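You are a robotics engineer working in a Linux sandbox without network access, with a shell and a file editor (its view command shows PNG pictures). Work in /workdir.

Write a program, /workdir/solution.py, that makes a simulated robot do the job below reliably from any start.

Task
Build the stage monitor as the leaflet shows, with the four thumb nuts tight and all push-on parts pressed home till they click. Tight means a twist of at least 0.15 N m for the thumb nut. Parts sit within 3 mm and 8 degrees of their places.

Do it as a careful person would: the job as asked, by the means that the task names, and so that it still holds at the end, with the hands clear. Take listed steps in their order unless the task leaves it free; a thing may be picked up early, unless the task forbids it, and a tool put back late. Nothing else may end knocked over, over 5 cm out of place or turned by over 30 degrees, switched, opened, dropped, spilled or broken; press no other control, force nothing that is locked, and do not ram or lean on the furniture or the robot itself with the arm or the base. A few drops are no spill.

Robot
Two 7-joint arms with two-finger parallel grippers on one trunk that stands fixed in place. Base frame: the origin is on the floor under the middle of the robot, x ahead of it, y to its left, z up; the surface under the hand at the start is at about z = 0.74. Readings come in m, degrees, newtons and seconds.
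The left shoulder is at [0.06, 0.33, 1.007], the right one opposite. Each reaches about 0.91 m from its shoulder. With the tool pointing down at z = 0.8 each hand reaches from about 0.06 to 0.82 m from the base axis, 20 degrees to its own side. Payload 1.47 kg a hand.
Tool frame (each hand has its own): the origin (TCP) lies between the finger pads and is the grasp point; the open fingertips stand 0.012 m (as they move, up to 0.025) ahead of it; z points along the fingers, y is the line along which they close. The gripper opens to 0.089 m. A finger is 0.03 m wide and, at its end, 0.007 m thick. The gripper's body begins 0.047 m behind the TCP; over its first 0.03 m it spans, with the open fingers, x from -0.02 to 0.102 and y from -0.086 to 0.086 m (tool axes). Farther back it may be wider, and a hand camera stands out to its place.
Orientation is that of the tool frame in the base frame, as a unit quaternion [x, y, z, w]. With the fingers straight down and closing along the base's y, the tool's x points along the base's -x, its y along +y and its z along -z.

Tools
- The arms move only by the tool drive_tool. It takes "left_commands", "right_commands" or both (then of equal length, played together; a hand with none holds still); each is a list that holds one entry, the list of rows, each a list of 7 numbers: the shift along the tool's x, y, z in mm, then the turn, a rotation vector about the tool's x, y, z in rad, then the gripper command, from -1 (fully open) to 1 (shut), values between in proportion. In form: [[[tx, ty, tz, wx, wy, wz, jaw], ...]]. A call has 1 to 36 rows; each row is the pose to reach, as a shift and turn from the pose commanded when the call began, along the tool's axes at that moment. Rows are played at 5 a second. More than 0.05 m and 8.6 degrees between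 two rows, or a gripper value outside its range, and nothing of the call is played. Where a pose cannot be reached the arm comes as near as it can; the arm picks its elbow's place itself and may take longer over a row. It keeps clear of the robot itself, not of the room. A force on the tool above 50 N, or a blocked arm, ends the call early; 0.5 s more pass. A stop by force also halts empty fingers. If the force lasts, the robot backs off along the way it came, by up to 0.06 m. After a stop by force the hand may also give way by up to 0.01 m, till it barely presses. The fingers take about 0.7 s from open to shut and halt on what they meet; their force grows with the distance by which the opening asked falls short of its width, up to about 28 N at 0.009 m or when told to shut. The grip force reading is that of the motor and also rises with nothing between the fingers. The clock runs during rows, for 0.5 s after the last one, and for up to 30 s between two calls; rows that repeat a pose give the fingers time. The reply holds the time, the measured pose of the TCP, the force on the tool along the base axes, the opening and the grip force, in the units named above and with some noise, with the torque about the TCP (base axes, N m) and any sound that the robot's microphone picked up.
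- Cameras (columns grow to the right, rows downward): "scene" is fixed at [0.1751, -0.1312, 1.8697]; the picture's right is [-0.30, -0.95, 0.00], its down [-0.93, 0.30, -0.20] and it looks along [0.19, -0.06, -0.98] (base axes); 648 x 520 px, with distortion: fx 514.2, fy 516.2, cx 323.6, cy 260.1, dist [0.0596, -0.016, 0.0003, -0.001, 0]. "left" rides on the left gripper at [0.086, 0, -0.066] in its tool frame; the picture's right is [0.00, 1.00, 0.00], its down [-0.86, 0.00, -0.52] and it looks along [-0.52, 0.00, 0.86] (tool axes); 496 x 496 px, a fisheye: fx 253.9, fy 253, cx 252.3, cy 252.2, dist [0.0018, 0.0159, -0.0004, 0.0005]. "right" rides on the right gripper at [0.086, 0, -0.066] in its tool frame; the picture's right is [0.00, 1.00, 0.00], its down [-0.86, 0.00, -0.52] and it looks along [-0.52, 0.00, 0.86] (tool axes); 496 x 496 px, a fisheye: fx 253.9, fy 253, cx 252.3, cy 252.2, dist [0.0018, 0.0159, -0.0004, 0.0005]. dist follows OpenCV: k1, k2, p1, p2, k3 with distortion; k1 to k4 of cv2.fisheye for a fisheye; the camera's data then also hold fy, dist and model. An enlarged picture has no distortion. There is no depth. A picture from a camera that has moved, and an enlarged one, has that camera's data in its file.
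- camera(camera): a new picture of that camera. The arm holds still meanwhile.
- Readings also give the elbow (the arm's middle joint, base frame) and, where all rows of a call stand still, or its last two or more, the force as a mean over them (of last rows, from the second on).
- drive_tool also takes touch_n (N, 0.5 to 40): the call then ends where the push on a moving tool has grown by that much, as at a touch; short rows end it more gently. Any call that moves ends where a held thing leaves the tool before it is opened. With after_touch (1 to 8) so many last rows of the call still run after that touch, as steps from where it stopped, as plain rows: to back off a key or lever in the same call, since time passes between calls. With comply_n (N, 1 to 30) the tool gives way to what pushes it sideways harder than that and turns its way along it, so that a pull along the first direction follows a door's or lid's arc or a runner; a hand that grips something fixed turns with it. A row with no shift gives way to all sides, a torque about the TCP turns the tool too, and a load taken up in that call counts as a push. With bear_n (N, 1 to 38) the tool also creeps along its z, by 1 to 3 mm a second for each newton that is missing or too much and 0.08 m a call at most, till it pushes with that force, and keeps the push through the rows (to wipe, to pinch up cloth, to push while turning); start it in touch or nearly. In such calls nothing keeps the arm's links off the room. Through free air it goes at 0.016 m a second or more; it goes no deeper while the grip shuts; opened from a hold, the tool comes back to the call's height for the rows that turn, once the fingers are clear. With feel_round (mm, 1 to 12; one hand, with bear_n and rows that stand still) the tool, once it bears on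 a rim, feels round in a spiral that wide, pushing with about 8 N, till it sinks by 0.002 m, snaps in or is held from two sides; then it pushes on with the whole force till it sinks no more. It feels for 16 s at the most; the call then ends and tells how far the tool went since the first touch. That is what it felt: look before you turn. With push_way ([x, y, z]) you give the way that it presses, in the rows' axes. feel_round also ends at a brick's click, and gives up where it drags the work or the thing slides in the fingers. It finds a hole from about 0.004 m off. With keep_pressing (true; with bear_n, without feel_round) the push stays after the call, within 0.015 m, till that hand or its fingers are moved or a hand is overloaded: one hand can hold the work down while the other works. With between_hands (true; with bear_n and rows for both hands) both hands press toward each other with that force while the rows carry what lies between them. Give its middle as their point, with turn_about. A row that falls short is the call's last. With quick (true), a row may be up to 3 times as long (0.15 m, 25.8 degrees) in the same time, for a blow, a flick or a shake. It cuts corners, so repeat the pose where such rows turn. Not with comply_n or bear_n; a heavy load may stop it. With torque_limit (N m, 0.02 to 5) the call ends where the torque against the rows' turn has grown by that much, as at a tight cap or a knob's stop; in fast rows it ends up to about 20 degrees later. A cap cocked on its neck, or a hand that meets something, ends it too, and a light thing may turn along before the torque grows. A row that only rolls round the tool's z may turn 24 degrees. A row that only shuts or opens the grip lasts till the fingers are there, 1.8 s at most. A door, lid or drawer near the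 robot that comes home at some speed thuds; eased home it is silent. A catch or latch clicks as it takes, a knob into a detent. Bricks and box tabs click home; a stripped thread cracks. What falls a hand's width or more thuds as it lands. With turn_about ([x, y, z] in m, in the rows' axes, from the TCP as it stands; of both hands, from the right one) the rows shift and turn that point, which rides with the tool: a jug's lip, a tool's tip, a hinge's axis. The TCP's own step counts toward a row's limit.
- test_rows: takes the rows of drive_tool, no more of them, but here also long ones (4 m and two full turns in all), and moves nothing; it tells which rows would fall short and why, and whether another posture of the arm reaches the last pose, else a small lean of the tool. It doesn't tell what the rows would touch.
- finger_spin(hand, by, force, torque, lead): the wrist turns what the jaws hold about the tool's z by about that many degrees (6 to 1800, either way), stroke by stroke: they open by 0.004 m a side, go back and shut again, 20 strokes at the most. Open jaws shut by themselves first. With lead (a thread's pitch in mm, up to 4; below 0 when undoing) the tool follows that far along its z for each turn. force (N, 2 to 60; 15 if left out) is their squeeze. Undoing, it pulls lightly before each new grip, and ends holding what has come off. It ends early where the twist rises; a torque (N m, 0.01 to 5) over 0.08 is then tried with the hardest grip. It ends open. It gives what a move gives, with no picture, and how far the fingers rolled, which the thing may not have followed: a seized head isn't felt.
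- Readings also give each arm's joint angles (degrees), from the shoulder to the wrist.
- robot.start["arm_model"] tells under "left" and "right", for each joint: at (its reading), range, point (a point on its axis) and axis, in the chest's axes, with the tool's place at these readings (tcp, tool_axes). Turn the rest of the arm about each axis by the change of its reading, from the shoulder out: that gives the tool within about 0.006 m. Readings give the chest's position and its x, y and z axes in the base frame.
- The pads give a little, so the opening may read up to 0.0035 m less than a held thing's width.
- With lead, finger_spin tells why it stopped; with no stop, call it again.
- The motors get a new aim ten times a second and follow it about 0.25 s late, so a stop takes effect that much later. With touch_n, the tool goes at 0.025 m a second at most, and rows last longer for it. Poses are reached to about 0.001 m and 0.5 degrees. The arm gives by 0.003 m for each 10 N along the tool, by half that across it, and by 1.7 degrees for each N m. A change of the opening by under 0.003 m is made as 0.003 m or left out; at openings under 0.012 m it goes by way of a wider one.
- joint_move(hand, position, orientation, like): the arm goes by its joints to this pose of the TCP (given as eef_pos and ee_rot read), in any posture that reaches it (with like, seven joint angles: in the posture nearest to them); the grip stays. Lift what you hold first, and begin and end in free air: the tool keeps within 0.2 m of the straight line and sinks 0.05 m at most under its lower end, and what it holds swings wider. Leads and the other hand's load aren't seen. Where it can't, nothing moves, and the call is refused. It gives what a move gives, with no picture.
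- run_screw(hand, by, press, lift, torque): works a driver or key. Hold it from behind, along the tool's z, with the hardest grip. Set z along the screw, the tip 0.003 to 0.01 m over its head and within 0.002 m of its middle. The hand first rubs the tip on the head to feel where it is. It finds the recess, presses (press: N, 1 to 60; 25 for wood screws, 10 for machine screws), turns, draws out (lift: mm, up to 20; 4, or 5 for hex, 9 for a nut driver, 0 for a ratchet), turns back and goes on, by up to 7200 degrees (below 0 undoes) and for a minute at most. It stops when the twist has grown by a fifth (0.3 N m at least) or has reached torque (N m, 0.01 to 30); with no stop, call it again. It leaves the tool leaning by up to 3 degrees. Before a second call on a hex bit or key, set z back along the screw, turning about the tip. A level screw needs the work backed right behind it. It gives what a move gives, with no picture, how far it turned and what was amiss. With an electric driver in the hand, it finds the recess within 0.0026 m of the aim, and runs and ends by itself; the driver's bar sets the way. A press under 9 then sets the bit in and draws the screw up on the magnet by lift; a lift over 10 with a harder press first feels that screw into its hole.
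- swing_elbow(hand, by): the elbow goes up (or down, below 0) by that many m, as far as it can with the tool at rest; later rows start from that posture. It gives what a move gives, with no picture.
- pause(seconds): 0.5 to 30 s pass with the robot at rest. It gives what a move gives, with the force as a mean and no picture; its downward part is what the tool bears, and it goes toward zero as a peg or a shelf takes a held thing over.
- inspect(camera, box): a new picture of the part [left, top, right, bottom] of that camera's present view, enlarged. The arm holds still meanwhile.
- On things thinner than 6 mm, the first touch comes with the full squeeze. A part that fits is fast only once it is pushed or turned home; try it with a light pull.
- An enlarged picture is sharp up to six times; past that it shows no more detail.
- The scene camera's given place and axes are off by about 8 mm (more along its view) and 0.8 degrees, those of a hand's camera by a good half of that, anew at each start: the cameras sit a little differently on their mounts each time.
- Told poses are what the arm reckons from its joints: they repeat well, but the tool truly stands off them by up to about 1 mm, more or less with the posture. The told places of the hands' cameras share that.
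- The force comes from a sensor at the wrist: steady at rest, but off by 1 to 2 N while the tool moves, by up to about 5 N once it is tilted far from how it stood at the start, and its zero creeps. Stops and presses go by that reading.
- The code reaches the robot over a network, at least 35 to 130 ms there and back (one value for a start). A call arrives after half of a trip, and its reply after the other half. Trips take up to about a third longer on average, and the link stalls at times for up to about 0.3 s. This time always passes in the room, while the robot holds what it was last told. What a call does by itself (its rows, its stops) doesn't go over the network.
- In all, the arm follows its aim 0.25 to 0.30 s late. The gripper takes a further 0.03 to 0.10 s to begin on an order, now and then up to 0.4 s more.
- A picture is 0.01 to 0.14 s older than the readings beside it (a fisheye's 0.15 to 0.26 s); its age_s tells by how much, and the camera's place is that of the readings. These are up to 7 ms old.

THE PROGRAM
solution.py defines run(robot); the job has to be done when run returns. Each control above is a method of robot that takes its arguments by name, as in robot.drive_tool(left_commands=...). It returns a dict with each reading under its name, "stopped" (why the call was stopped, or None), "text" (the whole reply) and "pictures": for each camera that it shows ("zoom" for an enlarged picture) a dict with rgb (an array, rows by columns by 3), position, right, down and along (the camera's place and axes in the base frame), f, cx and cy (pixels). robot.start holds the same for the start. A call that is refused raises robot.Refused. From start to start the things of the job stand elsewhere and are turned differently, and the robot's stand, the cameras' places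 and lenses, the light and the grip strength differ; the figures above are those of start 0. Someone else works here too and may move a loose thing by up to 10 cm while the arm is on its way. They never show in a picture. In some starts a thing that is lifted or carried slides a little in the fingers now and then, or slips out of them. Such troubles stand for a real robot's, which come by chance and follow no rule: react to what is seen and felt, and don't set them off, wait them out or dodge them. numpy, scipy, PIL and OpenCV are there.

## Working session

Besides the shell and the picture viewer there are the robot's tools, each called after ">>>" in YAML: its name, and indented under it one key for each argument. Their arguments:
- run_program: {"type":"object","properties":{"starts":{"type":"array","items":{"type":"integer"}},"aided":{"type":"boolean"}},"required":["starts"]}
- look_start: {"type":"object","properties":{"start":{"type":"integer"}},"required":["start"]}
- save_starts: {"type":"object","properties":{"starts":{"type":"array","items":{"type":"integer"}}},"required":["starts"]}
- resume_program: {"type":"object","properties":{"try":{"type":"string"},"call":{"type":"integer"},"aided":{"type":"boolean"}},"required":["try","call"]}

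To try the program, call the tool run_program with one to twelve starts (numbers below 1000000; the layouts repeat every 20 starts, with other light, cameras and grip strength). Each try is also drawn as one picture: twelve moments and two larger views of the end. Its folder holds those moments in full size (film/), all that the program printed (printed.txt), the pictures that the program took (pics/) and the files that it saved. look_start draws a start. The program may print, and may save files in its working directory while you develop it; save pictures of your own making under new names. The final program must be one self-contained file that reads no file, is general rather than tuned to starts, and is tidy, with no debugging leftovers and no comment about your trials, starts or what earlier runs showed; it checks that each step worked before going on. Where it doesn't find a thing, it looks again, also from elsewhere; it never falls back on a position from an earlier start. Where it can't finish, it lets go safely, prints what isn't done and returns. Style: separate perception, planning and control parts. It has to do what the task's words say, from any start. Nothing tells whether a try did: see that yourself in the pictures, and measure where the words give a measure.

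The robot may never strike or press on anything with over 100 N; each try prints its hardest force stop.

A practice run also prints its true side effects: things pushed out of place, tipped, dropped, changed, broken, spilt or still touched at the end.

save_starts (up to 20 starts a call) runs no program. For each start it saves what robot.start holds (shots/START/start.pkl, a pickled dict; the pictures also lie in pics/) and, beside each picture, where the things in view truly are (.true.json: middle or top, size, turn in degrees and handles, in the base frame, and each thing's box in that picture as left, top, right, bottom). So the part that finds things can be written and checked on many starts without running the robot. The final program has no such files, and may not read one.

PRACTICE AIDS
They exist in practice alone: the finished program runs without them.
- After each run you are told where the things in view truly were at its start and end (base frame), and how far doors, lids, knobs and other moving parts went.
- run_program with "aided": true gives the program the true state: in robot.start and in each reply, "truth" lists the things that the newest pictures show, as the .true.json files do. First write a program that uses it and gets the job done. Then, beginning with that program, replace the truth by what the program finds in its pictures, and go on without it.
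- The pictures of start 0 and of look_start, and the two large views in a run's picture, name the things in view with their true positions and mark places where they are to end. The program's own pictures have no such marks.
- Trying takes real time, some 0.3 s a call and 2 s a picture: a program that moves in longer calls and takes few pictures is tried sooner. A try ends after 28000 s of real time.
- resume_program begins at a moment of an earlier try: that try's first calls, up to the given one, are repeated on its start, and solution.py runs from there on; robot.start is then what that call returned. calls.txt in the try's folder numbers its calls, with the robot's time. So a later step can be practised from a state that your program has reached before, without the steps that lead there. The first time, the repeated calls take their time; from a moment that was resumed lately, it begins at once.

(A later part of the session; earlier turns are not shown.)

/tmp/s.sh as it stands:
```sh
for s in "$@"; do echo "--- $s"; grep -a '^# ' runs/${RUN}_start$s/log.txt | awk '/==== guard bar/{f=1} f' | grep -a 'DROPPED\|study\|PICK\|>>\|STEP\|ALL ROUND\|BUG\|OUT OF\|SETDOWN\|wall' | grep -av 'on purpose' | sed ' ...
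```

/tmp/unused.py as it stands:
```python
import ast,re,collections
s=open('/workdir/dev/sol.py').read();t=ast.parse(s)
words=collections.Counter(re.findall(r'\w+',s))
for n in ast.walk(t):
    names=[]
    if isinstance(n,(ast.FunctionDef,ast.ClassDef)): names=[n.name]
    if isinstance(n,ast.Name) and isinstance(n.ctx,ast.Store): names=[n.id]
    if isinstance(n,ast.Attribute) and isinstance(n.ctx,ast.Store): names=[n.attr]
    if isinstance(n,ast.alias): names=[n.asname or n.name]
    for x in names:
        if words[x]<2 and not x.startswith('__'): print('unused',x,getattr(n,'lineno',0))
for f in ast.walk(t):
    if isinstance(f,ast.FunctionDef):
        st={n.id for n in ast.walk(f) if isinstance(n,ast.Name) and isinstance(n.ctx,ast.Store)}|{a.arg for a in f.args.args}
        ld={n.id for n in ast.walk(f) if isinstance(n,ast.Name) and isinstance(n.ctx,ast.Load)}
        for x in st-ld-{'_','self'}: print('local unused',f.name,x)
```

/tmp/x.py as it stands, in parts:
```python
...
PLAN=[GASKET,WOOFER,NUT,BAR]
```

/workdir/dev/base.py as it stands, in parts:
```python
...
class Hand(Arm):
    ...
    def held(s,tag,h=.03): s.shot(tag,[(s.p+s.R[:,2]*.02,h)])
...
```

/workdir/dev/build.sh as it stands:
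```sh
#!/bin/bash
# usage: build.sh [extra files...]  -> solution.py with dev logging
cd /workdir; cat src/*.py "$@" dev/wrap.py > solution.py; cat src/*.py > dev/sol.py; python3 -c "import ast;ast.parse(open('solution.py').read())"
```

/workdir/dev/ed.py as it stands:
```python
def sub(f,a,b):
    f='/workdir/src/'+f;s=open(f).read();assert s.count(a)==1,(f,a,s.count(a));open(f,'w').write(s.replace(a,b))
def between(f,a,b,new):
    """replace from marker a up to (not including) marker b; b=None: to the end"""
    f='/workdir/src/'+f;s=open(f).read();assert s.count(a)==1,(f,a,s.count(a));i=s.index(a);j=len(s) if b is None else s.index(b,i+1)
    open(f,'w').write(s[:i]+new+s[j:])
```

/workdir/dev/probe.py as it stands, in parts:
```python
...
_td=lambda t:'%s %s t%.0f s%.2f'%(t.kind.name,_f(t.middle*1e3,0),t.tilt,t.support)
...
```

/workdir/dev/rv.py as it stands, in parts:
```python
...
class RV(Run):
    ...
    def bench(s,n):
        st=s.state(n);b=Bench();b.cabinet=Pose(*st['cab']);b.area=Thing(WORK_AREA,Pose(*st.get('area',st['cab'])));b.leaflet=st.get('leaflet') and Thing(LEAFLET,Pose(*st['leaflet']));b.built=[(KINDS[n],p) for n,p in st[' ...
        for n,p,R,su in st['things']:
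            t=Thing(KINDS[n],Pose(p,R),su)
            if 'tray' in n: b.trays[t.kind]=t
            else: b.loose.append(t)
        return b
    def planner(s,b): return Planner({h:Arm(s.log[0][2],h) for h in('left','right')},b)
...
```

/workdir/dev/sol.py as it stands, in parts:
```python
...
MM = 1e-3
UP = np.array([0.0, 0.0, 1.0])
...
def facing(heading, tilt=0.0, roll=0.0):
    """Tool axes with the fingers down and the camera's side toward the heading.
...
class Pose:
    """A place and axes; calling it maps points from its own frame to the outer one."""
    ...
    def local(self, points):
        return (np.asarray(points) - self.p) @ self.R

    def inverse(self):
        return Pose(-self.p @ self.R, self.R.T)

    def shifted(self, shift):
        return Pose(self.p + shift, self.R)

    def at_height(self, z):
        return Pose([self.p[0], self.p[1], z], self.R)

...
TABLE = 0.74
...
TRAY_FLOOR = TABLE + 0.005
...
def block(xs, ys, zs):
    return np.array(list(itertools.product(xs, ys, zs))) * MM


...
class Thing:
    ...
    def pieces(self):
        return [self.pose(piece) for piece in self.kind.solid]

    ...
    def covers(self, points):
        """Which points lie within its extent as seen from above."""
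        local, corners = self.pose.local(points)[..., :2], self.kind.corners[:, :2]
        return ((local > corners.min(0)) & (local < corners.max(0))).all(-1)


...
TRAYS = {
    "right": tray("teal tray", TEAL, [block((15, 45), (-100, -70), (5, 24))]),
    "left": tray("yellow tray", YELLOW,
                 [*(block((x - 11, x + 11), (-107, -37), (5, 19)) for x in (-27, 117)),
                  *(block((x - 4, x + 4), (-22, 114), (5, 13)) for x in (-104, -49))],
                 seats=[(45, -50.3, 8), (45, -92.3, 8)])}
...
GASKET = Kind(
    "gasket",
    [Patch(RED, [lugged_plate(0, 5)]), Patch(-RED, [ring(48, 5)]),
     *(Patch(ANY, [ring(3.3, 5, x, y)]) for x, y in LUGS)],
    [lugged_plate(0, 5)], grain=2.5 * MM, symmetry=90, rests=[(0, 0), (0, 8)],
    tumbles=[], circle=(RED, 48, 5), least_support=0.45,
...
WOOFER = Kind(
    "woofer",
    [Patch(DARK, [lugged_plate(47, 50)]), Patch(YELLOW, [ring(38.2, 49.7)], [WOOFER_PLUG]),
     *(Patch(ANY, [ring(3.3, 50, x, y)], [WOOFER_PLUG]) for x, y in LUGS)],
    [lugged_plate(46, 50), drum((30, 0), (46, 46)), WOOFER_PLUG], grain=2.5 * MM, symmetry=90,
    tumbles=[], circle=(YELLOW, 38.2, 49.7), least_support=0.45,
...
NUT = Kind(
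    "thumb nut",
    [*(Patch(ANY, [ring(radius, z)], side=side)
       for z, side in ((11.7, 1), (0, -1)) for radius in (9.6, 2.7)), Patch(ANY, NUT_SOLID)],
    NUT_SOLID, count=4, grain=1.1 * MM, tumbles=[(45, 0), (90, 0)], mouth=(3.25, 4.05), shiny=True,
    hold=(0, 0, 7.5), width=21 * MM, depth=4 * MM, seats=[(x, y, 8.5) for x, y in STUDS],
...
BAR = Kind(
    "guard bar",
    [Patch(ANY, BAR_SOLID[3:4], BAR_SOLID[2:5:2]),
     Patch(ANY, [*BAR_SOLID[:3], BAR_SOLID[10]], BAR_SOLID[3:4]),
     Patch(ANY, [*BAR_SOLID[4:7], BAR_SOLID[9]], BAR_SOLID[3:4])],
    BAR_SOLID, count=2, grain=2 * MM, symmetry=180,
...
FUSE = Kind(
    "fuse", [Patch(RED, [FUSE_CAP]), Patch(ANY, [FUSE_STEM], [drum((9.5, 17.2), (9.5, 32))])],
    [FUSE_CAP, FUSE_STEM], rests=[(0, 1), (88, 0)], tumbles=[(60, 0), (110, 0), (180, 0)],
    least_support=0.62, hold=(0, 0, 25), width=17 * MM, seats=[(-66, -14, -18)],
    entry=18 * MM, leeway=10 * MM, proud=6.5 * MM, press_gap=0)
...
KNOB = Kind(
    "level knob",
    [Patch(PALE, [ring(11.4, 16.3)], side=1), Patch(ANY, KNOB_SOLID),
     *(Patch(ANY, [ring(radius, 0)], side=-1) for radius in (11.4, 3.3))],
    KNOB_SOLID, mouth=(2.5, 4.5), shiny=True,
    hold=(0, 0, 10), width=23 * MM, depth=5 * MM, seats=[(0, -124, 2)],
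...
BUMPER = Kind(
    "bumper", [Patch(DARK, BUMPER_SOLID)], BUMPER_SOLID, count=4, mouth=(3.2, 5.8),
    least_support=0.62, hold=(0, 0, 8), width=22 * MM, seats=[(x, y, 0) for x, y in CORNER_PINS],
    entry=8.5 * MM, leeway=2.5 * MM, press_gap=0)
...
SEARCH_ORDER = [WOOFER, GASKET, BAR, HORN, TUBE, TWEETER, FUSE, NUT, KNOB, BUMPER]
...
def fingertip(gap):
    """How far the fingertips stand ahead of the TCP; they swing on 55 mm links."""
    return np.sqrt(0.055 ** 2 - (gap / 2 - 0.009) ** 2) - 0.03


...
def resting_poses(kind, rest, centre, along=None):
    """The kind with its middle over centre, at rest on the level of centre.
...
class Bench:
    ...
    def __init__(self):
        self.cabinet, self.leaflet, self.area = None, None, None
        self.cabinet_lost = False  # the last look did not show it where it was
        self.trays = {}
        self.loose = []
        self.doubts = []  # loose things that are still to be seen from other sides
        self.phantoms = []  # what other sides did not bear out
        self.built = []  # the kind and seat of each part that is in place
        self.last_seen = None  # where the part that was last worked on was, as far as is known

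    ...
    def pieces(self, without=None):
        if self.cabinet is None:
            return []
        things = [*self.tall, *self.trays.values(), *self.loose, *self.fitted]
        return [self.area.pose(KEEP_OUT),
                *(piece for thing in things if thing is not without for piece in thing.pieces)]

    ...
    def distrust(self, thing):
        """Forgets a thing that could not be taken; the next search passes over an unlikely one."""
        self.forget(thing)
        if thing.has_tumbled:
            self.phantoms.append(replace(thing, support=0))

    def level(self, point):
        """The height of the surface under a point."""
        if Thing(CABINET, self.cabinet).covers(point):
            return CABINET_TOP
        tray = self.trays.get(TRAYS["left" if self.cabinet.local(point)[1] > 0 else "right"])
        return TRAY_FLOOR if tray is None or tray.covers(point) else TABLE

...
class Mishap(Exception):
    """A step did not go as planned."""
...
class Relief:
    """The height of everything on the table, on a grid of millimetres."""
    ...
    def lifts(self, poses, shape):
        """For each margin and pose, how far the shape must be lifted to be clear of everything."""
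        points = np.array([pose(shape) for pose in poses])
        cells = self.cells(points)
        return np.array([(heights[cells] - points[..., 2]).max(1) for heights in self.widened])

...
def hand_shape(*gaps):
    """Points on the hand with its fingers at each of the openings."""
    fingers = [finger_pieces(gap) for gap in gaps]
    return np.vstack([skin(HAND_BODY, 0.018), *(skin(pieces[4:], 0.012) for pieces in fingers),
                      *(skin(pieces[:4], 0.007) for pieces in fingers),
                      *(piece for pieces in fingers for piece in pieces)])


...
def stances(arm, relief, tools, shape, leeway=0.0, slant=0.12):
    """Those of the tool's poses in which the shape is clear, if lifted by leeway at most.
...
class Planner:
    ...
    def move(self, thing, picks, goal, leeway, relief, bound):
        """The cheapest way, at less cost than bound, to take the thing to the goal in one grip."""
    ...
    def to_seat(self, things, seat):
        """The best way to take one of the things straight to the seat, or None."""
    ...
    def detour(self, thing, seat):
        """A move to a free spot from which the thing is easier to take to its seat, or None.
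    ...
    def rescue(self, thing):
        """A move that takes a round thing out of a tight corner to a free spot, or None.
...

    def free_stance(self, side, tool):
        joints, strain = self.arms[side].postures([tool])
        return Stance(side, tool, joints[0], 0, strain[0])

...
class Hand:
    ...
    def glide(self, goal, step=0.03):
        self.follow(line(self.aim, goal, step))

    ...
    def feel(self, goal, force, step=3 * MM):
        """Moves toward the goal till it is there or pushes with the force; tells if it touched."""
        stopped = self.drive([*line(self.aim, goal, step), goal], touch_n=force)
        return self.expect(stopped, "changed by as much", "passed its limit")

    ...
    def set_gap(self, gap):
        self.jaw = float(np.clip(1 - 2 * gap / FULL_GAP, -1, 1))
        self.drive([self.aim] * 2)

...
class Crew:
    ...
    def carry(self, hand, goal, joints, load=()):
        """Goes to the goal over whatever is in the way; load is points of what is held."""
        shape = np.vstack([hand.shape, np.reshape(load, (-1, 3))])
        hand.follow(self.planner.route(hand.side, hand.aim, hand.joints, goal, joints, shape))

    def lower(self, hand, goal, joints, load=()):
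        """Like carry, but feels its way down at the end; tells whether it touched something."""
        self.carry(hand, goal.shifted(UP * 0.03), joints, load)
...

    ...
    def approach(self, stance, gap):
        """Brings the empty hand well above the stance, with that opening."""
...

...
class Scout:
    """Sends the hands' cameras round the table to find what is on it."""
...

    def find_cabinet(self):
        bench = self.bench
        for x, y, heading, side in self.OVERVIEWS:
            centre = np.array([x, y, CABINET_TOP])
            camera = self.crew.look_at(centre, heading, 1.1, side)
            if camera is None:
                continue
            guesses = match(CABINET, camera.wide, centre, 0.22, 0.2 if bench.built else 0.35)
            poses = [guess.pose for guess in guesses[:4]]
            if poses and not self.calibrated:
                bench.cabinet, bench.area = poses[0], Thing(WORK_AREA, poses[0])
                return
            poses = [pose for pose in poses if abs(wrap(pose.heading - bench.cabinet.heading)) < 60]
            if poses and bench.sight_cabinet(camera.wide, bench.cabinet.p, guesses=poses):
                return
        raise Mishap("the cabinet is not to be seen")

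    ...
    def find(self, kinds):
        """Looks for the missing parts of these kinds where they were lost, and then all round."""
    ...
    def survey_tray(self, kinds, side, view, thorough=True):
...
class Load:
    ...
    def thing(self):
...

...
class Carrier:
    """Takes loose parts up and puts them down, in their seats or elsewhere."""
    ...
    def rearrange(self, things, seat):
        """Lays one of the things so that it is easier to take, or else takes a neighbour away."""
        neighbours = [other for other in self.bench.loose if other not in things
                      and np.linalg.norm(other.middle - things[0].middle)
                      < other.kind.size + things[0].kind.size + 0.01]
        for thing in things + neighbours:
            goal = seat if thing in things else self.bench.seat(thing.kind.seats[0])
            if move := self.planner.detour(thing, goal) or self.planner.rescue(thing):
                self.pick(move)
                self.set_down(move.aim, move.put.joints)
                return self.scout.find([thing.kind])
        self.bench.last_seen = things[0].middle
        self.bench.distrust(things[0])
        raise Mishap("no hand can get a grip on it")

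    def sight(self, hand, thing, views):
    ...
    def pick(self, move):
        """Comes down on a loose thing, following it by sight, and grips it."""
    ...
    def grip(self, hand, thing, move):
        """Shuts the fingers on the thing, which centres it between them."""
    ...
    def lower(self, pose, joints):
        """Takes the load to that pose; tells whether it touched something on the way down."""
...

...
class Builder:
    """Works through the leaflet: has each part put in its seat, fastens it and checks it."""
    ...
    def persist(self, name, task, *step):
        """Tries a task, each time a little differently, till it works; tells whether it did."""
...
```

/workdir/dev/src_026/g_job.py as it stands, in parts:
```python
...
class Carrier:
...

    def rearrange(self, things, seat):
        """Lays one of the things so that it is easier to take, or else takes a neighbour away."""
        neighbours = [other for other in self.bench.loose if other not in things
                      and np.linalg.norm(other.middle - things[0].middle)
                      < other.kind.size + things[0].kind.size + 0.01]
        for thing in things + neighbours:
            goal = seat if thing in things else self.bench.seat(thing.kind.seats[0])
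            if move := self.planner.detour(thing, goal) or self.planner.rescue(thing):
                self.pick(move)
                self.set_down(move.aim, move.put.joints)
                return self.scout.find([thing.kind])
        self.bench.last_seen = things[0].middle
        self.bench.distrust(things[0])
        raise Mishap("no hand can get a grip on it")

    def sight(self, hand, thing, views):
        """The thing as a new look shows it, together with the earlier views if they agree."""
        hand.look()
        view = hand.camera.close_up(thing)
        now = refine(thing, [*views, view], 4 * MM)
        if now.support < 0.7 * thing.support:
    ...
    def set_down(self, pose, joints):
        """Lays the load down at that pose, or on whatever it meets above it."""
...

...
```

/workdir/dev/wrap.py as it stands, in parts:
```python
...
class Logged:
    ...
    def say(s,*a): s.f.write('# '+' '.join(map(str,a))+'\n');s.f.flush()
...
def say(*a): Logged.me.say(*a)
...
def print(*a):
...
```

```bash
cd /workdir; cat > /tmp/e8.py <<'E'
from ed import *
sub('d2_plan.py','''    def free_stance(self, side, tool):
''','''    def shove(self, thing):
        """A stance and a way to push a tray off a thing between it and the cabinet; or None.

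        The shut fingers stand in the tray, at its far rim.
        """
        along, across, height = self.bench.cabinet.local(thing.middle)
        side, outward = ("left", 1) if across > 0 else ("right", -1)
        tray = self.bench.trays.get(TRAYS[side])
        if not (tray and side not in self.bench.shoved
                and abs(along) < 0.13 and abs(across) < 0.21 and height < -0.04):
            return None
        outward *= np.sign(tray.pose.R[:, 1] @ self.bench.cabinet.R[:, 1])
        tips = tray.pose(block(range(-60, 61, 10), (108 * outward,), (7.5,)))
        tools = [Pose(tip + UP * fingertip(0), facing(tray.pose.heading + heading))
                 for tip in tips for heading in (0, 180)]
        found = stances(self.arms[side], Relief(self.bench.pieces()), tools, hand_shape(0))
        stance = min(found, default=None,
                     key=lambda stance: stance.cost + abs(tray.pose.local(stance.tool.p)[0]) / 0.02)
        return stance and (stance, outward * tray.pose.R[:, 1])

    def free_stance(self, side, tool):
''')
sub('c3_bench.py','''        self.trays = {}
''','''        self.trays = {}
        self.shoved = set()  # the sides on which the tray has been pushed off the cabinet
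''')
sub('g_job.py','''        self.bench.last_seen = things[0].middle
        self.bench.distrust(things[0])
        raise Mishap("no hand can get a grip on it")
''','''        if shove := self.planner.shove(things[0]):
            return self.widen_gap(*shove)
        self.bench.last_seen = things[0].middle
        self.bench.distrust(things[0])
        raise Mishap("no hand can get a grip on it")

    def widen_gap(self, stance, way):
        """Slides a tray by 3 cm, which makes room for the fingers between it and the cabinet."""
        hand = self.crew.approach(stance, 0)
        if self.crew.lower(hand, stance.tool, stance.joints):
            raise Mishap("the hand met something on the way down")
        self.bench.shoved.add(stance.side)
        hand.feel(stance.tool.shifted(way * 0.034), 15)
        hand.glide(hand.pose.shifted(UP * 0.03 - way * 5 * MM), 5 * MM)
        self.scout.take_stock(stance.side)
''')
sub('f_scout.py','''    def find_cabinet(self):
''','''    def take_stock(self, side):
        """Finds a tray that has been moved anew, and the parts in it."""
        tray = self.bench.trays[TRAYS[side]]
        self.bench.loose = [thing for thing in self.bench.loose if not tray.covers(thing.middle)]
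        self.survey_tray(SEARCH_ORDER, side, self.TRAY_VIEWS[0], thorough=False)
        self.find(SEARCH_ORDER)

    def find_cabinet(self):
''')
E
cd dev; ./py /tmp/e8.py; cat > drop_gap.py <<'E'

# ---------------------------------------------------------------- dev: forced drops into the gap
_G=dict(n=Counter(),rng=None)
_insert=Carrier.insert
def _insert2(c,place):
    if _G['rng'] is None: _G['rng']=np.random.default_rng(int(abs(Logged.me.start['left_eef_pos'][0]*1e4+Logged.me.start['right_eef_pos'][1]*1e7)))
    load,rng=c.load,_G['rng']
    if load.kind in DROP_KINDS and _G['n'][load.kind,place]<NDROP and _tm.time()-Logged.me.w0<WALL-300:
        _G['n'][load.kind,place]+=1
        p=c.bench.cabinet((rng.uniform(-.08,.08),-.15-rng.uniform(.013,.018),.012))
        pose=load.thing.pose.shifted(p-load.thing.middle)
        tool=pose@load.held.inverse()
        up=max(Relief(c.bench.pieces()).lifts([tool],load.hand.shape)[-1,0]+.005,0)
        c.crew.carry(load.hand,tool.shifted(UP*up),load.move.pick.joints,load.shape)
        load.hand.set_gap(load.move.grip.width+.006)
        say('DROPPED',_td(load.thing))
        raise Mishap('dropped on purpose')
    return _insert(c,place)
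Carrier.insert=_insert2
_widen=Carrier.widen_gap
def _widen2(c,stance,way):
    t=c.bench.trays[TRAYS[stance.side]];say('SHOVE',_td(t),np.round(t.pose.local(stance.tool.p)*1e3));_widen(c,stance,way)
    say('SHOVED',_td(c.bench.trays[TRAYS[stance.side]]),'h %.1f -> %.1f'%(t.pose.heading,c.bench.trays[TRAYS[stance.side]].pose.heading))
Carrier.widen_gap=_widen2
def _build(s):
    if not s.persist("looking round",s.scout.get_bearings): return
    for step in [st for st in s.to_do if st[0] in PLAN]:
        if _tm.time()-Logged.me.w0>WALL: return say('OUT OF TIME')
        t=Logged.me.t
        if s.persist(step[0].name,s.fit,*step): s.to_do.remove(step);say('STEP OK',step[0].name,'%.0f'%(Logged.me.t-t))
        else: return say('STEP FAILED',step[0].name,'%.0f'%(Logged.me.t-t))
    s.to_do=[]
Builder.build=_build
_search=Scout.search
def _search2(s,*a,**k):
    if _tm.time()-Logged.me.w0>WALL+200: Scout.MOST_VAIN_ROUNDS=0;raise Mishap('out of time')
    return _search(s,*a,**k)
Scout.search=_search2
E
cat ../src/*.py > sol.py; cat > /tmp/g4.py <<'E'
from rv import *
import time
r=RV('024_start112');b=r.bench(847);p=r.planner(b)
for kind,tilt in ((BUMPER,0),(BUMPER,90),(NUT,0),(KNOB,0),(FUSE,88)):
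  for y in (.162,.170):
    for sh in (0,.03):
        b=r.bench(847);p=r.planner(b);tr=b.trays[TRAYS['right']];b.trays[tr.kind]=Thing(tr.kind,tr.pose.shifted((0,-sh,0)))
        th=Thing(kind,next(resting_poses(kind,(tilt,0),b.cabinet.at_height(TABLE)((-.03,-y,0)))))
        if tilt: th=Thing(kind,[q for q in resting_poses(kind,(tilt,0),b.cabinet.at_height(TABLE)((-.03,-y,0)))][len(list(resting_poses(kind,(tilt,0),UP)))//4])
        b.loose=[t for t in b.loose if b.level(t.middle)==TRAY_FLOOR]+[th];b.built=[x for x in b.built if x[0] is not kind]
        seat=b.seat(kind.seats[0]);t0=time.time()
        m=p.to_seat([th],seat);w='seat'
        if not m: m=p.detour(th,seat);w='detour'
        if not m: m=p.rescue(th);w='rescue'
        s=None if m else p.shove(th)
        print(kind.name,tilt,y,sh,(w,'%.1f'%m.cost) if m else None,s and (np.round(tr.pose.local(s[0].tool.p)*1e3),np.round(s[1],2),round(s[0].cost,1)),'%.1fs'%(time.time()-t0),flush=True)
E
./py /tmp/g4.py
```

```text
bumper 0 0.162 0 None (array([ -10., -108.,   32.]), array([ 0.01, -1.  , -0.  ]), np.float64(1.0)) 9.9s
bumper 0 0.162 0.03 ('seat', '3.8') None 1.3s
bumper 0 0.17 0 ('detour', '10.7') None 4.5s
bumper 0 0.17 0.03 ('seat', '2.5') None 0.6s
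bumper 90 0.162 0 None (array([ -10., -108.,   32.]), array([ 0.01, -1.  , -0.  ]), np.float64(1.0)) 5.1s
bumper 90 0.162 0.03 ('detour', '3.1') None 14.3s
bumper 90 0.17 0 ('detour', '5.9') None 17.2s
bumper 90 0.17 0.03 ('detour', '2.0') None 15.4s
thumb nut 0 0.162 0 None (array([ -10., -108.,   32.]), array([ 0.01, -1.  , -0.  ]), np.float64(1.0)) 11.6s
thumb nut 0 0.162 0.03 ('seat', '3.8') None 1.3s
thumb nut 0 0.17 0 None (array([ -10., -108.,   32.]), array([ 0.01, -1.  , -0.  ]), np.float64(1.0)) 10.3s
thumb nut 0 0.17 0.03 ('seat', '2.5') None 0.8s
level knob 0 0.162 0 None (array([ -10., -108.,   32.]), array([ 0.01, -1.  , -0.  ]), np.float64(1.0)) 10.2s
level knob 0 0.162 0.03 ('seat', '3.5') None 1.2s
level knob 0 0.17 0 ('detour', '9.8') None 5.8s
level knob 0 0.17 0.03 ('seat', '1.8') None 0.3s
fuse 88 0.162 0 None (array([ -10., -108.,   32.]), array([ 0.01, -1.  , -0.  ]), np.float64(1.0)) 5.6s
fuse 88 0.162 0.03 ('detour', '5.1') None 18.2s
fuse 88 0.17 0 ('rescue', '10.4') None 4.4s
fuse 88 0.17 0.03 ('detour', '3.3') None 20.2s
```

```bash
cd /workdir; cat > /tmp/e9.py <<'E'
from ed import *
between('g_job.py','    def rearrange(','    def widen_gap','''    def rearrange(self, things, seat):
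        """Lays one of the things so that it is easier to take, or else makes room round it."""
        neighbours = [other for other in self.bench.loose if other not in things
                      and np.linalg.norm(other.middle - things[0].middle)
                      < other.kind.size + things[0].kind.size + 0.01]
        for thing in things + neighbours:
            goal = seat if thing in things else self.bench.seat(thing.kind.seats[0])
            move = self.planner.detour(thing, goal) or self.planner.rescue(thing)
            easy = move and move.cost + self.planner.daring < 9
            if not easy and (shove := self.planner.shove(thing)):
                return self.widen_gap(*shove)
            if move:
                self.pick(move)
                self.set_down(move.aim, move.put.joints)
                return self.scout.find([thing.kind])
        self.bench.last_seen = things[0].middle
        self.bench.distrust(things[0])
        raise Mishap("no hand can get a grip on it")

''')
E
cd dev; ./py /tmp/e9.py; cat > /tmp/x.py <<'E'
Builder.TRIES=10;WALL=1500;NDROP=2;Scout.MOST_VAIN_ROUNDS=2
PLAN=[KNOB,BUMPER];DROP_KINDS=PLAN
E
cd ..; dev/build.sh dev/probe.py dev/drop_gap.py /tmp/x.py; dev/py /tmp/unused.py; awk 'length>100' src/*.py
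```

```text
(no output)
```

>>> run_program:
  starts: [221,224,232,236]
  aided: true

```text
start 221: the program ran to its end; ended at 1090 s after 834 calls; force stops 0; side effects: none; picture: runs/027_start221/film.png
truly, at the start (base frame, m): woofer gasket middle [0.472, 0.137, 0.755], turned -90.0 degrees; yellow-cone woofer middle [0.643, 0.121, 0.782], turned 86.0 degrees; dome tweeter middle [0.637, -0.445, 0.763], turned -90.0 degrees; port tube middle [0.644, -0.55, 0.764], turned -155.0 degrees; port tube middle [0.637, -0.6, 0.774], turned -90.0 degrees; thumb nut middle [0.48, -0.43, 0.751], turned -90.0 degrees; thumb nut middle [0.421, -0.532, 0.751], turned -10.0 degrees; thumb nut middle [0.471, -0.587, 0.751], turned -19.0 degrees; thumb nut middle [0.586, -0.618, 0.751], turned 67.0 degrees; tweeter horn middle [0.56, -0.457, 0.757], turned 31.0 degrees; guard bar middle [0.593, 0.039, 0.771], turned -90.0 degrees; guard bar middle [0.593, -0.003, 0.771], turned -90.0 degrees; rubber bumper middle [0.383, -0.444, 0.753], turned -2.0 degrees; rubber bumper middle [0.438, -0.463, 0.753], turned -178.0 degrees; rubber bumper middle [0.382, -0.554, 0.753], turned -39.0 degrees; rubber bumper middle [0.457, -0.529, 0.753], turned 1.0 degrees
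truly, at the end (base frame, m): woofer gasket middle [0.472, 0.137, 0.755], turned -90.0 degrees; yellow-cone woofer middle [0.643, 0.121, 0.782], turned 86.0 degrees; dome tweeter middle [0.635, -0.465, 0.763], turned -88.0 degrees; port tube middle [0.644, -0.569, 0.764], turned -151.0 degrees; port tube middle [0.64, -0.623, 0.774], turned -88.0 degrees; thumb nut middle [0.48, -0.455, 0.751], turned -90.0 degrees; thumb nut middle [0.422, -0.557, 0.751], turned -11.0 degrees; thumb nut middle [0.472, -0.613, 0.751], turned -19.0 degrees; thumb nut middle [0.589, -0.642, 0.751], turned 68.0 degrees; tweeter horn middle [0.559, -0.481, 0.757], turned 32.0 degrees; guard bar middle [0.593, 0.039, 0.771], turned -90.0 degrees; guard bar middle [0.593, -0.003, 0.771], turned -90.0 degrees; rubber bumper middle [0.461, -0.343, 0.848], turned 0.0 degrees; rubber bumper middle [0.619, -0.342, 0.848], turned 93.0 degrees; rubber bumper middle [0.617, -0.074, 0.848], turned -21.0 degrees; rubber bumper middle [0.546, -0.383, 0.748], turned -175.0 degrees

start 224: the program ran to its end; ended at 1047 s after 802 calls; force stops 0; side effects: none; picture: runs/027_start224/film.png
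truly, at the start (base frame, m): woofer gasket middle [0.357, 0.09, 0.755], turned -90.0 degrees; yellow-cone woofer middle [0.525, 0.106, 0.782], turned 92.0 degrees; dome tweeter middle [0.537, -0.495, 0.763], turned -90.0 degrees; port tube middle [0.562, -0.565, 0.764], turned -81.0 degrees; port tube middle [0.537, -0.65, 0.774], turned -90.0 degrees; thumb nut middle [0.38, -0.48, 0.751], turned -90.0 degrees; thumb nut middle [0.596, -0.644, 0.746], turned 164.0 degrees; thumb nut middle [0.426, -0.557, 0.751], turned 90.0 degrees; thumb nut middle [0.393, -0.675, 0.751], turned -121.0 degrees; tweeter horn middle [0.455, -0.495, 0.757], turned -90.0 degrees; guard bar middle [0.478, -0.008, 0.771], turned -90.0 degrees; guard bar middle [0.478, -0.05, 0.771], turned -90.0 degrees; rubber bumper middle [0.341, -0.488, 0.753], turned 50.0 degrees; rubber bumper middle [0.31, -0.536, 0.753], turned -90.0 degrees; rubber bumper middle [0.28, -0.58, 0.753], turned 106.0 degrees; rubber bumper middle [0.328, -0.668, 0.753], turned -77.0 degrees
truly, at the end (base frame, m): woofer gasket middle [0.357, 0.09, 0.755], turned -90.0 degrees; yellow-cone woofer middle [0.525, 0.106, 0.782], turned 92.0 degrees; dome tweeter middle [0.535, -0.512, 0.763], turned -87.0 degrees; port tube middle [0.567, -0.581, 0.764], turned -15.0 degrees; port tube middle [0.547, -0.67, 0.774], turned -84.0 degrees; thumb nut middle [0.379, -0.504, 0.751], turned -88.0 degrees; thumb nut middle [0.599, -0.644, 0.746], turned 165.0 degrees; thumb nut middle [0.427, -0.581, 0.751], turned 92.0 degrees; thumb nut middle [0.399, -0.7, 0.751], turned -119.0 degrees; tweeter horn middle [0.454, -0.517, 0.757], turned -87.0 degrees; guard bar middle [0.478, -0.008, 0.771], turned -90.0 degrees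; guard bar middle [0.478, -0.05, 0.771], turned -90.0 degrees; rubber bumper middle [0.519, -0.123, 0.848], turned 66.0 degrees; rubber bumper middle [0.52, -0.391, 0.848], turned -53.0 degrees; rubber bumper middle [0.423, -0.442, 0.75], turned 164.0 degrees; rubber bumper middle [0.362, -0.391, 0.848], turned 74.0 degrees

start 232: the program ran to its end; ended at 1124 s after 812 calls; force stops 0; side effects: none; picture: runs/027_start232/film.png
truly, at the start (base frame, m): woofer gasket middle [0.347, 0.154, 0.755], turned -94.0 degrees; yellow-cone woofer middle [0.509, 0.172, 0.782], turned -173.0 degrees; dome tweeter middle [0.537, -0.445, 0.763], turned -90.0 degrees; port tube middle [0.537, -0.525, 0.774], turned -90.0 degrees; port tube middle [0.537, -0.6, 0.774], turned -90.0 degrees; thumb nut middle [0.329, -0.67, 0.746], turned -136.0 degrees; thumb nut middle [0.475, -0.545, 0.751], turned -83.0 degrees; thumb nut middle [0.282, -0.506, 0.751], turned 14.0 degrees; thumb nut middle [0.371, -0.571, 0.751], turned -38.0 degrees; tweeter horn middle [0.455, -0.445, 0.757], turned -90.0 degrees; guard bar middle [0.461, 0.047, 0.771], turned -94.0 degrees; guard bar middle [0.458, 0.005, 0.771], turned -94.0 degrees; rubber bumper middle [0.31, -0.43, 0.753], turned -90.0 degrees; rubber bumper middle [0.322, -0.469, 0.753], turned 135.0 degrees; rubber bumper middle [0.31, -0.542, 0.753], turned -90.0 degrees; rubber bumper middle [0.386, -0.485, 0.753], turned -179.0 degrees
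truly, at the end (base frame, m): woofer gasket middle [0.347, 0.154, 0.755], turned -94.0 degrees; yellow-cone woofer middle [0.509, 0.172, 0.782], turned -173.0 degrees; dome tweeter middle [0.534, -0.462, 0.763], turned -87.0 degrees; port tube middle [0.537, -0.544, 0.774], turned -87.0 degrees; port tube middle [0.541, -0.62, 0.774], turned -87.0 degrees; thumb nut middle [0.329, -0.679, 0.746], turned -142.0 degrees; thumb nut middle [0.476, -0.568, 0.751], turned -80.0 degrees; thumb nut middle [0.282, -0.531, 0.751], turned 15.0 degrees; thumb nut middle [0.373, -0.597, 0.751], turned -36.0 degrees; tweeter horn middle [0.452, -0.467, 0.757], turned -88.0 degrees; guard bar middle [0.461, 0.047, 0.771], turned -94.0 degrees; guard bar middle [0.458, 0.005, 0.771], turned -94.0 degrees; rubber bumper middle [0.522, -0.341, 0.848], turned -128.0 degrees; rubber bumper middle [0.364, -0.345, 0.848], turned 151.0 degrees; rubber bumper middle [0.412, -0.374, 0.748], turned -179.0 degrees; rubber bumper middle [0.515, -0.073, 0.848], turned -41.0 degrees

start 236: the program ran to its end; ended at 1245 s after 1107 calls; force stops 0; side effects: sm bumper2 on the floor; picture: runs/027_start236/film.png
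truly, at the start (base frame, m): woofer gasket middle [0.349, 0.151, 0.755], turned -90.0 degrees; yellow-cone woofer middle [0.499, 0.182, 0.782], turned 171.0 degrees; dome tweeter middle [0.537, -0.445, 0.763], turned -90.0 degrees; port tube middle [0.537, -0.525, 0.774], turned -90.0 degrees; port tube middle [0.549, -0.605, 0.764], turned 11.0 degrees; thumb nut middle [0.431, -0.655, 0.746], turned -58.0 degrees; thumb nut middle [0.39, -0.539, 0.751], turned -33.0 degrees; thumb nut middle [0.349, -0.545, 0.751], turned -109.0 degrees; thumb nut middle [0.38, -0.598, 0.751], turned -90.0 degrees; tweeter horn middle [0.455, -0.445, 0.757], turned -90.0 degrees; guard bar middle [0.47, 0.053, 0.771], turned -90.0 degrees; guard bar middle [0.47, 0.011, 0.771], turned -90.0 degrees; rubber bumper middle [0.344, -0.47, 0.753], turned -97.0 degrees; rubber bumper middle [0.318, -0.427, 0.753], turned -5.0 degrees; rubber bumper middle [0.307, -0.555, 0.753], turned 153.0 degrees; rubber bumper middle [0.31, -0.598, 0.753], turned -90.0 degrees
truly, at the end (base frame, m):
```

```bash
cd /workdir; for s in 221 224 232 236; do echo "--- $s"; grep -a '^# ' runs/027_start$s/log.txt | grep -a 'DROPPED\|PICK\|>>\|STEP\|SHOVE\|BUG\|OUT OF\|wall' | grep -av 'on purpose' | sed 's/^# //; s/rubber //' | cut -c1-130; done
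```

```text
--- 221
PICK r [524 -531 753] t0 c0.4(g0.0 p0.0 u0.3) gap33 h-75/-75 t0/0 lift0.0
DROPPED level knob [484 -370 852] t0 s1.00
PICK r [425 -369 755] t93 c5.6(g2.3 p3.2 u0.0) gap22 h-87/-31 t30/15 lift0.0
PICK r [520 -536 758] t89 c1.5(g0.2 p0.2 u0.5) gap33 h-123/90 t11/78 lift0.6
DROPPED level knob [465 -373 852] t91 s1.00
PICK r [496 -378 755] t136 c3.2(g2.1 p0.9 u0.1) gap38 h-90/-165 t0/0 lift0.0
PICK r [512 -538 755] t1 c0.5(g0.0 p0.1 u0.3) gap33 h32/45 t1/0 lift0.0
STEP OK level knob 335
PICK r [438 -463 753] t0 c0.3(g0.0 p0.0 u0.3) gap32 h105/135 t0/0 lift0.0
DROPPED bumper [493 -372 852] t0 s1.00
PICK r [456 -529 753] t0 c0.8(g0.2 p0.1 u0.4) gap32 h-165/-135 t0/0 lift0.0
DROPPED bumper [560 -369 859] t0 s1.00
PICK r [382 -444 753] t0 c2.5(g0.8 p1.3 u0.3) gap32 h0/0 t0/0 lift0.0
STEP OK bumper 199
PICK r [381 -554 753] t0 c2.6(g1.6 p0.6 u0.3) gap32 h0/61 t12/12 lift0.0
DROPPED bumper [583 -372 852] t0 s1.00
SHOVE teal tray [525 -515 752] t0 s0.67 [ -20. -108.   32.]
SHOVED teal tray [525 -542 752] t0 s0.67 h 0.3 -> 2.0
PICK r [549 -371 748] t1 c4.1(g2.4 p1.2 u0.3) gap32 h-90/-44 t13/12 lift0.0
DROPPED bumper [472 -375 853] t1 s1.00
PICK r [546 -383 754] t2 c2.3(g1.0 p0.7 u0.5) gap32 h-90/-104 t14/12 lift0.3
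>> bumper: it lies the other way up
PICK r [469 -371 750] t84 c4.3(g2.5 p1.6 u0.1) gap37 h-90/-120 t12/12 lift0.0
PICK r [489 -543 756] t84 c1.7(g0.3 p0.4 u0.3) gap32 h-163/76 t6/90 lift0.0
STEP OK bumper 314
PICK r [616 -368 751] t100 c4.0(g2.5 p1.4 u0.0) gap37 h-90/-90 t12/12 lift0.0
PICK r [490 -544 758] t85 c1.6(g0.6 p0.0 u0.7) gap32 h92/31 t20/65 lift1.0
STEP OK bumper 155
OUT OF TIME
>> Not done: the port tube at (-62, -82) mm on the cabinet is not fitted.
>> Not done: the port tube at (62, -82) mm on the cabinet is not fitted.
>> Not done: the gasket at (0, 62) mm on the cabinet is not fitted.
>> Not done: the woofer at (0, 62) mm on the cabinet is not fitted.
>> Not done: the thumb nut at (-45, 17) mm on the cabinet is not fitted.
>> Not done: the thumb nut at (45, 107) mm on the cabinet is not fitted.
>> Not done: the thumb nut at (-45, 107) mm on the cabinet is not fitted.
>> Not done: the thumb nut at (45, 17) mm on the cabinet is not fitted.
>> Not done: the tweeter at (0, -60) mm on the cabinet is not fitted.
>> Not done: the horn at (0, -60) mm on the cabinet is not fitted.
>> Not done: the guard bar at (0, 39) mm on the cabinet is not fitted.
>> Not done: the guard bar at (0, 85) mm on the cabinet is not fitted.
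>> Not done: the fuse at (-66, -14) mm on the cabinet is not fitted.
>> Not done: the bumper at (-79, 134) mm on the cabinet is not fitted.
wall 1602 sim 1089 calls 834
--- 224
PICK r [489 -582 753] t0 c0.4(g0.0 p0.0 u0.3) gap33 h-150/-150 t0/0 lift0.0
DROPPED level knob [401 -419 852] t0 s1.00
PICK r [409 -424 752] t89 c4.3(g1.0 p3.2 u0.0) gap38 h-90/-75 t12/12 lift0.0
PICK r [360 -586 757] t90 c1.7(g0.1 p0.2 u1.0) gap33 h-38/90 t0/90 lift0.0
DROPPED level knob [417 -422 852] t91 s1.00
PICK r [446 -452 759] t29 c3.4(g2.5 p0.4 u0.4) gap33 h-91/-60 t17/12 lift0.0
>> level knob: it lies the other way up
SHOVE teal tray [425 -566 752] t0 s0.68 [ -60. -108.   32.]
SHOVED teal tray [425 -591 752] t0 s0.71 h 0.3 -> 2.9
PICK r [440 -474 759] t146 c5.2(g3.5 p0.4 u1.1) gap33 h92/96 t9/65 lift0.0
PICK r [381 -632 757] t89 c1.9(g0.2 p0.3 u1.1) gap33 h97/105 t11/78 lift0.6
STEP OK level knob 439
PICK r [308 -562 753] t0 c0.7(g0.0 p0.1 u0.5) gap32 h105/135 t0/0 lift0.0
DROPPED bumper [375 -421 852] t0 s1.00
PICK r [338 -513 753] t0 c1.1(g0.0 p0.5 u0.5) gap32 h-165/-150 t0/0 lift0.0
DROPPED bumper [361 -420 852] t0 s1.00
PICK r [331 -695 753] t0 c1.7(g0.2 p0.6 u0.6) gap32 h-90/60 t0/0 lift0.0
STEP OK bumper 192
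PICK r [280 -607 753] t0 c2.6(g2.2 p0.0 u0.3) gap32 h90/90 t0/0 lift0.0
DROPPED bumper [444 -422 852] t0 s1.00
PICK r [399 -454 752] t85 c3.8(g3.0 p0.6 u0.1) gap37 h-120/-135 t0/0 lift0.0
PICK r [338 -574 756] t81 c1.6(g0.3 p0.0 u0.6) gap32 h-168/105 t9/90 lift0.5
STEP OK bumper 192
PICK r [357 -412 751] t100 c9.5(g5.8 p3.7 u0.0) gap37 h-90/-90 t25/25 lift0.1
PICK r [339 -576 758] t93 c1.4(g0.5 p0.1 u0.5) gap32 h89/120 t15/78 lift0.6
STEP OK bumper 115
OUT OF TIME
>> Not done: the port tube at (-62, -82) mm on the cabinet is not fitted.
>> Not done: the port tube at (62, -82) mm on the cabinet is not fitted.
>> Not done: the gasket at (0, 62) mm on the cabinet is not fitted.
>> Not done: the woofer at (0, 62) mm on the cabinet is not fitted.
>> Not done: the thumb nut at (-45, 17) mm on the cabinet is not fitted.
>> Not done: the thumb nut at (45, 107) mm on the cabinet is not fitted.
>> Not done: the thumb nut at (-45, 107) mm on the cabinet is not fitted.
>> Not done: the thumb nut at (45, 17) mm on the cabinet is not fitted.
>> Not done: the tweeter at (0, -60) mm on the cabinet is not fitted.
>> Not done: the horn at (0, -60) mm on the cabinet is not fitted.
>> Not done: the guard bar at (0, 39) mm on the cabinet is not fitted.
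>> Not done: the guard bar at (0, 85) mm on the cabinet is not fitted.
>> Not done: the fuse at (-66, -14) mm on the cabinet is not fitted.
>> Not done: the bumper at (-79, 134) mm on the cabinet is not fitted.
wall 1558 sim 1046 calls 802
--- 232
PICK r [415 -522 753] t0 c0.4(g0.0 p0.0 u0.3) gap33 h90/90 t0/0 lift0.0
DROPPED level knob [391 -372 852] t0 s1.00
PICK r [358 -373 750] t1 c5.1(g1.0 p3.7 u0.3) gap33 h-90/-45 t12/12 lift0.0
DROPPED level knob [495 -369 852] t1 s1.00
PICK r [545 -367 749] t0 c5.9(g2.4 p3.0 u0.4) gap33 h-45/-90 t12/12 lift0.0
>> level knob: it lies the other way up
SHOVE teal tray [425 -516 752] t0 s0.72 [ -60. -108.   32.]
SHOVED teal tray [426 -541 752] t0 s0.72 h 0.2 -> 2.4
PICK r [545 -367 748] t180 c7.4(g4.5 p0.3 u2.1) gap33 h-45/96 t25/65 lift11.4
PICK r [423 -557 757] t90 c2.1(g0.8 p0.1 u1.0) gap33 h95/105 t12/78 lift0.0
STEP OK level knob 351
PICK r [385 -511 753] t0 c0.7(g0.0 p0.0 u0.6) gap32 h75/75 t0/0 lift0.0
DROPPED bumper [444 -373 852] t0 s1.00
PICK r [310 -570 753] t0 c0.8(g0.0 p0.1 u0.6) gap32 h-75/-75 t0/0 lift0.0
DROPPED bumper [381 -369 852] t0 s1.00
PICK r [321 -495 753] t0 c1.6(g0.2 p0.6 u0.7) gap32 h-60/-45 t0/0 lift0.0
STEP OK bumper 186
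PICK r [308 -456 753] t0 c1.8(g0.0 p1.4 u0.3) gap32 h90/135 t0/0 lift0.0
DROPPED bumper [411 -372 852] t0 s1.00
PICK r [325 -380 749] t1 c3.3(g1.0 p1.6 u0.5) gap32 h-90/-135 t13/12 lift0.3
DROPPED bumper [424 -371 852] t1 s1.00
PICK r [402 -391 754] t2 c5.5(g3.7 p1.4 u0.3) gap32 h-104/-60 t2/0 lift0.0
>> bumper: it lies the other way up
PICK r [459 -375 751] t84 c3.9(g1.6 p1.7 u0.1) gap26 h-94/77 t16/30 lift0.0
PICK r [360 -509 756] t90 c2.1(g1.0 p0.1 u0.7) gap32 h-16/105 t0/90 lift0.0
STEP OK bumper 329
PICK r [402 -393 753] t178 c7.1(g4.8 p1.0 u1.0) gap32 h60/-154 t39/50 lift8.6
PICK r [363 -512 757] t85 c1.2(g0.5 p0.0 u0.5) gap32 h31/120 t7/78 lift0.6
STEP OK bumper 152
OUT OF TIME
>> Not done: the port tube at (-62, -82) mm on the cabinet is not fitted.
>> Not done: the port tube at (62, -82) mm on the cabinet is not fitted.
>> Not done: the gasket at (0, 62) mm on the cabinet is not fitted.
>> Not done: the woofer at (0, 62) mm on the cabinet is not fitted.
>> Not done: the thumb nut at (-45, 17) mm on the cabinet is not fitted.
>> Not done: the thumb nut at (45, 107) mm on the cabinet is not fitted.
>> Not done: the thumb nut at (-45, 107) mm on the cabinet is not fitted.
>> Not done: the thumb nut at (45, 17) mm on the cabinet is not fitted.
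>> Not done: the tweeter at (0, -60) mm on the cabinet is not fitted.
>> Not done: the horn at (0, -60) mm on the cabinet is not fitted.
>> Not done: the guard bar at (0, 39) mm on the cabinet is not fitted.
>> Not done: the guard bar at (0, 85) mm on the cabinet is not fitted.
>> Not done: the fuse at (-66, -14) mm on the cabinet is not fitted.
>> Not done: the bumper at (-79, 134) mm on the cabinet is not fitted.
wall 1677 sim 1123 calls 812
--- 236
PICK r [481 -524 753] t0 c0.9(g0.2 p0.3 u0.3) gap33 h-45/-45 t0/0 lift0.0
DROPPED level knob [476 -373 852] t0 s1.00
PICK r [448 -370 753] t90 c6.0(g1.8 p4.0 u0.1) gap38 h-90/-120 t12/12 lift0.0
>> level knob: it lies the other way up
SHOVE teal tray [426 -515 752] t0 s0.76 [ -10. -108.   32.]
SHOVED teal tray [427 -541 752] t0 s0.67 h 0.4 -> 1.1
PICK r [448 -370 752] t91 c2.4(g0.8 p0.2 u0.9) gap33 h-89/120 t13/78 lift0.0
DROPPED level knob [496 -370 852] t91 s1.00
PICK r [435 -369 753] t88 c2.5(g1.8 p0.7 u0.0) gap38 h-90/-120 t12/12 lift0.0
>> level knob: it lies the other way up
PICK r [435 -369 752] t91 c3.0(g0.8 p0.3 u1.4) gap33 h-91/90 t13/78 lift0.0
STEP OK level knob 308
PICK r [311 -624 753] t0 c0.7(g0.0 p0.0 u0.6) gap32 h60/60 t0/0 lift0.0
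DROPPED bumper [412 -369 852] t0 s1.00
PICK r [308 -581 753] t0 c0.7(g0.0 p0.0 u0.6) gap32 h30/30 t0/0 lift0.0
DROPPED bumper [392 -370 852] t1 s1.00
>> bumper: out of time
PICK r [345 -495 753] t0 c0.9(g0.0 p0.3 u0.6) gap32 h105/105 t0/0 lift0.0
STEP OK bumper 849
OUT OF TIME
>> Not done: the port tube at (-62, -82) mm on the cabinet is not fitted.
>> Not done: the port tube at (62, -82) mm on the cabinet is not fitted.
>> Not done: the gasket at (0, 62) mm on the cabinet is not fitted.
>> Not done: the woofer at (0, 62) mm on the cabinet is not fitted.
>> Not done: the thumb nut at (-45, 17) mm on the cabinet is not fitted.
>> Not done: the thumb nut at (45, 107) mm on the cabinet is not fitted.
>> Not done: the thumb nut at (-45, 107) mm on the cabinet is not fitted.
>> Not done: the thumb nut at (45, 17) mm on the cabinet is not fitted.
>> Not done: the tweeter at (0, -60) mm on the cabinet is not fitted.
>> Not done: the horn at (0, -60) mm on the cabinet is not fitted.
>> Not done: the guard bar at (0, 39) mm on the cabinet is not fitted.
>> Not done: the guard bar at (0, 85) mm on the cabinet is not fitted.
>> Not done: the fuse at (-66, -14) mm on the cabinet is not fitted.
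>> Not done: the bumper at (79, -134) mm on the cabinet is not fitted.
>> Not done: the bumper at (79, 134) mm on the cabinet is not fitted.
>> Not done: the bumper at (-79, 134) mm on the cabinet is not fitted.
wall 1790 sim 1244 calls 1107
```

View /workdir/runs/027_start236/film.png

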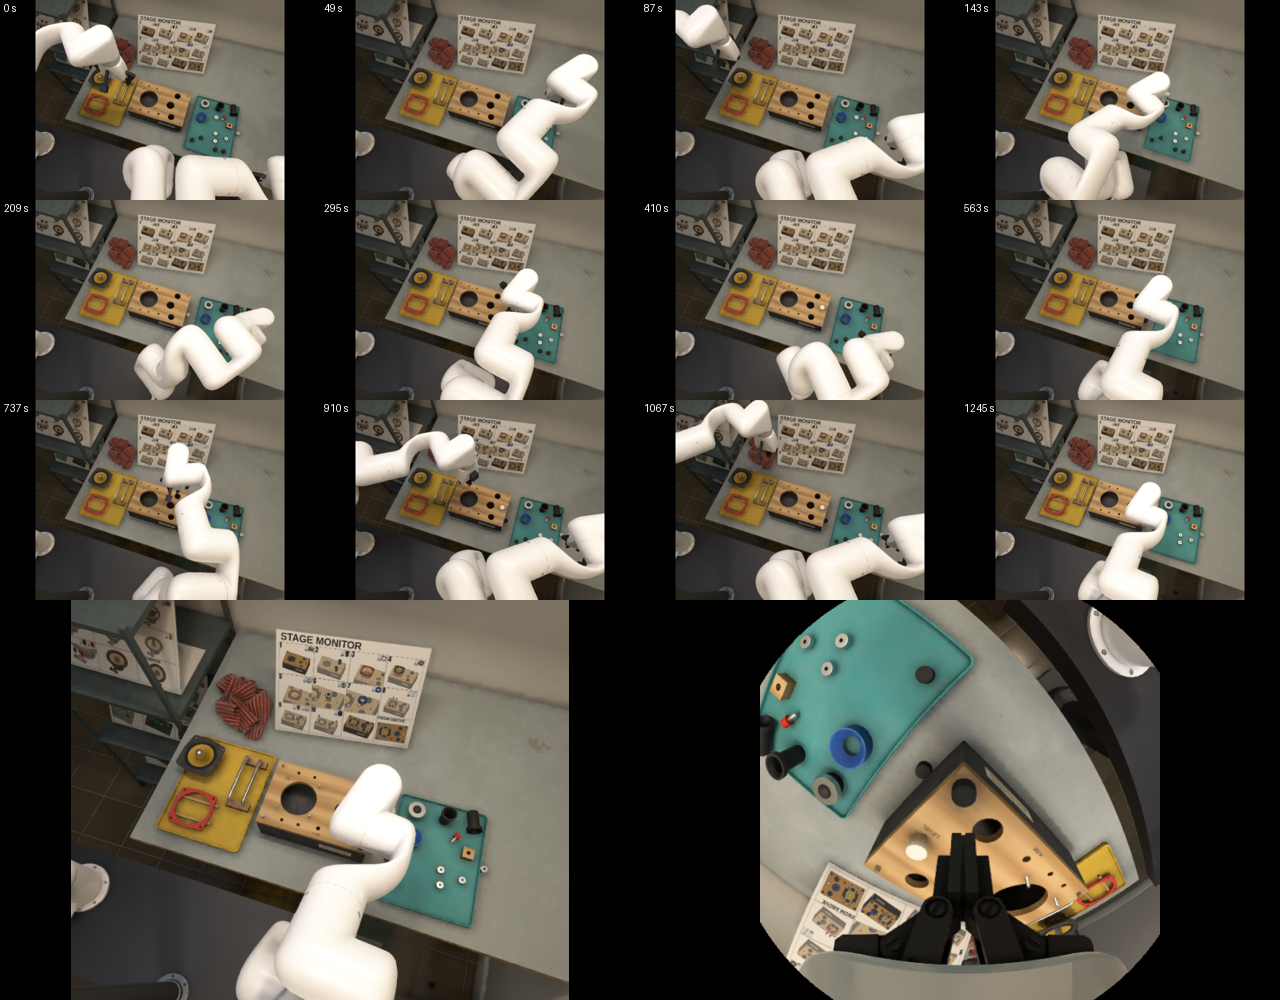

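```bash
cd /workdir; cat > /tmp/x.py <<'E'
Builder.TRIES=10;WALL=3000;NDROP=2;Scout.MOST_VAIN_ROUNDS=2
PLAN=[GASKET,WOOFER,NUT,BAR]
_widen=Carrier.widen_gap
def _widen2(c,stance,way):
    t=c.bench.trays[TRAYS[stance.side]];say('SHOVE',_td(t),np.round(t.pose.local(stance.tool.p)*1e3));_widen(c,stance,way)
    say('SHOVED',_td(c.bench.trays[TRAYS[stance.side]]),'h %.1f -> %.1f'%(t.pose.heading,c.bench.trays[TRAYS[stance.side]].pose.heading))
Carrier.widen_gap=_widen2
E
sed -i 's/^    for step in \[st for st in s.to_do if st\[0\] in PLAN\]:/    s.to_do=[st for st in s.to_do if st[0] in PLAN]\n    for step in list(s.to_do):/' dev/drop_bar.py dev/drop_gap.py; sed -i "s/wall'/wall\\\\|SHOVE'/" /tmp/s.sh; dev/build.sh dev/probe.py dev/drop_bar.py /tmp/x.py; cp -r src dev/src_028
```

```text
(no output)
```

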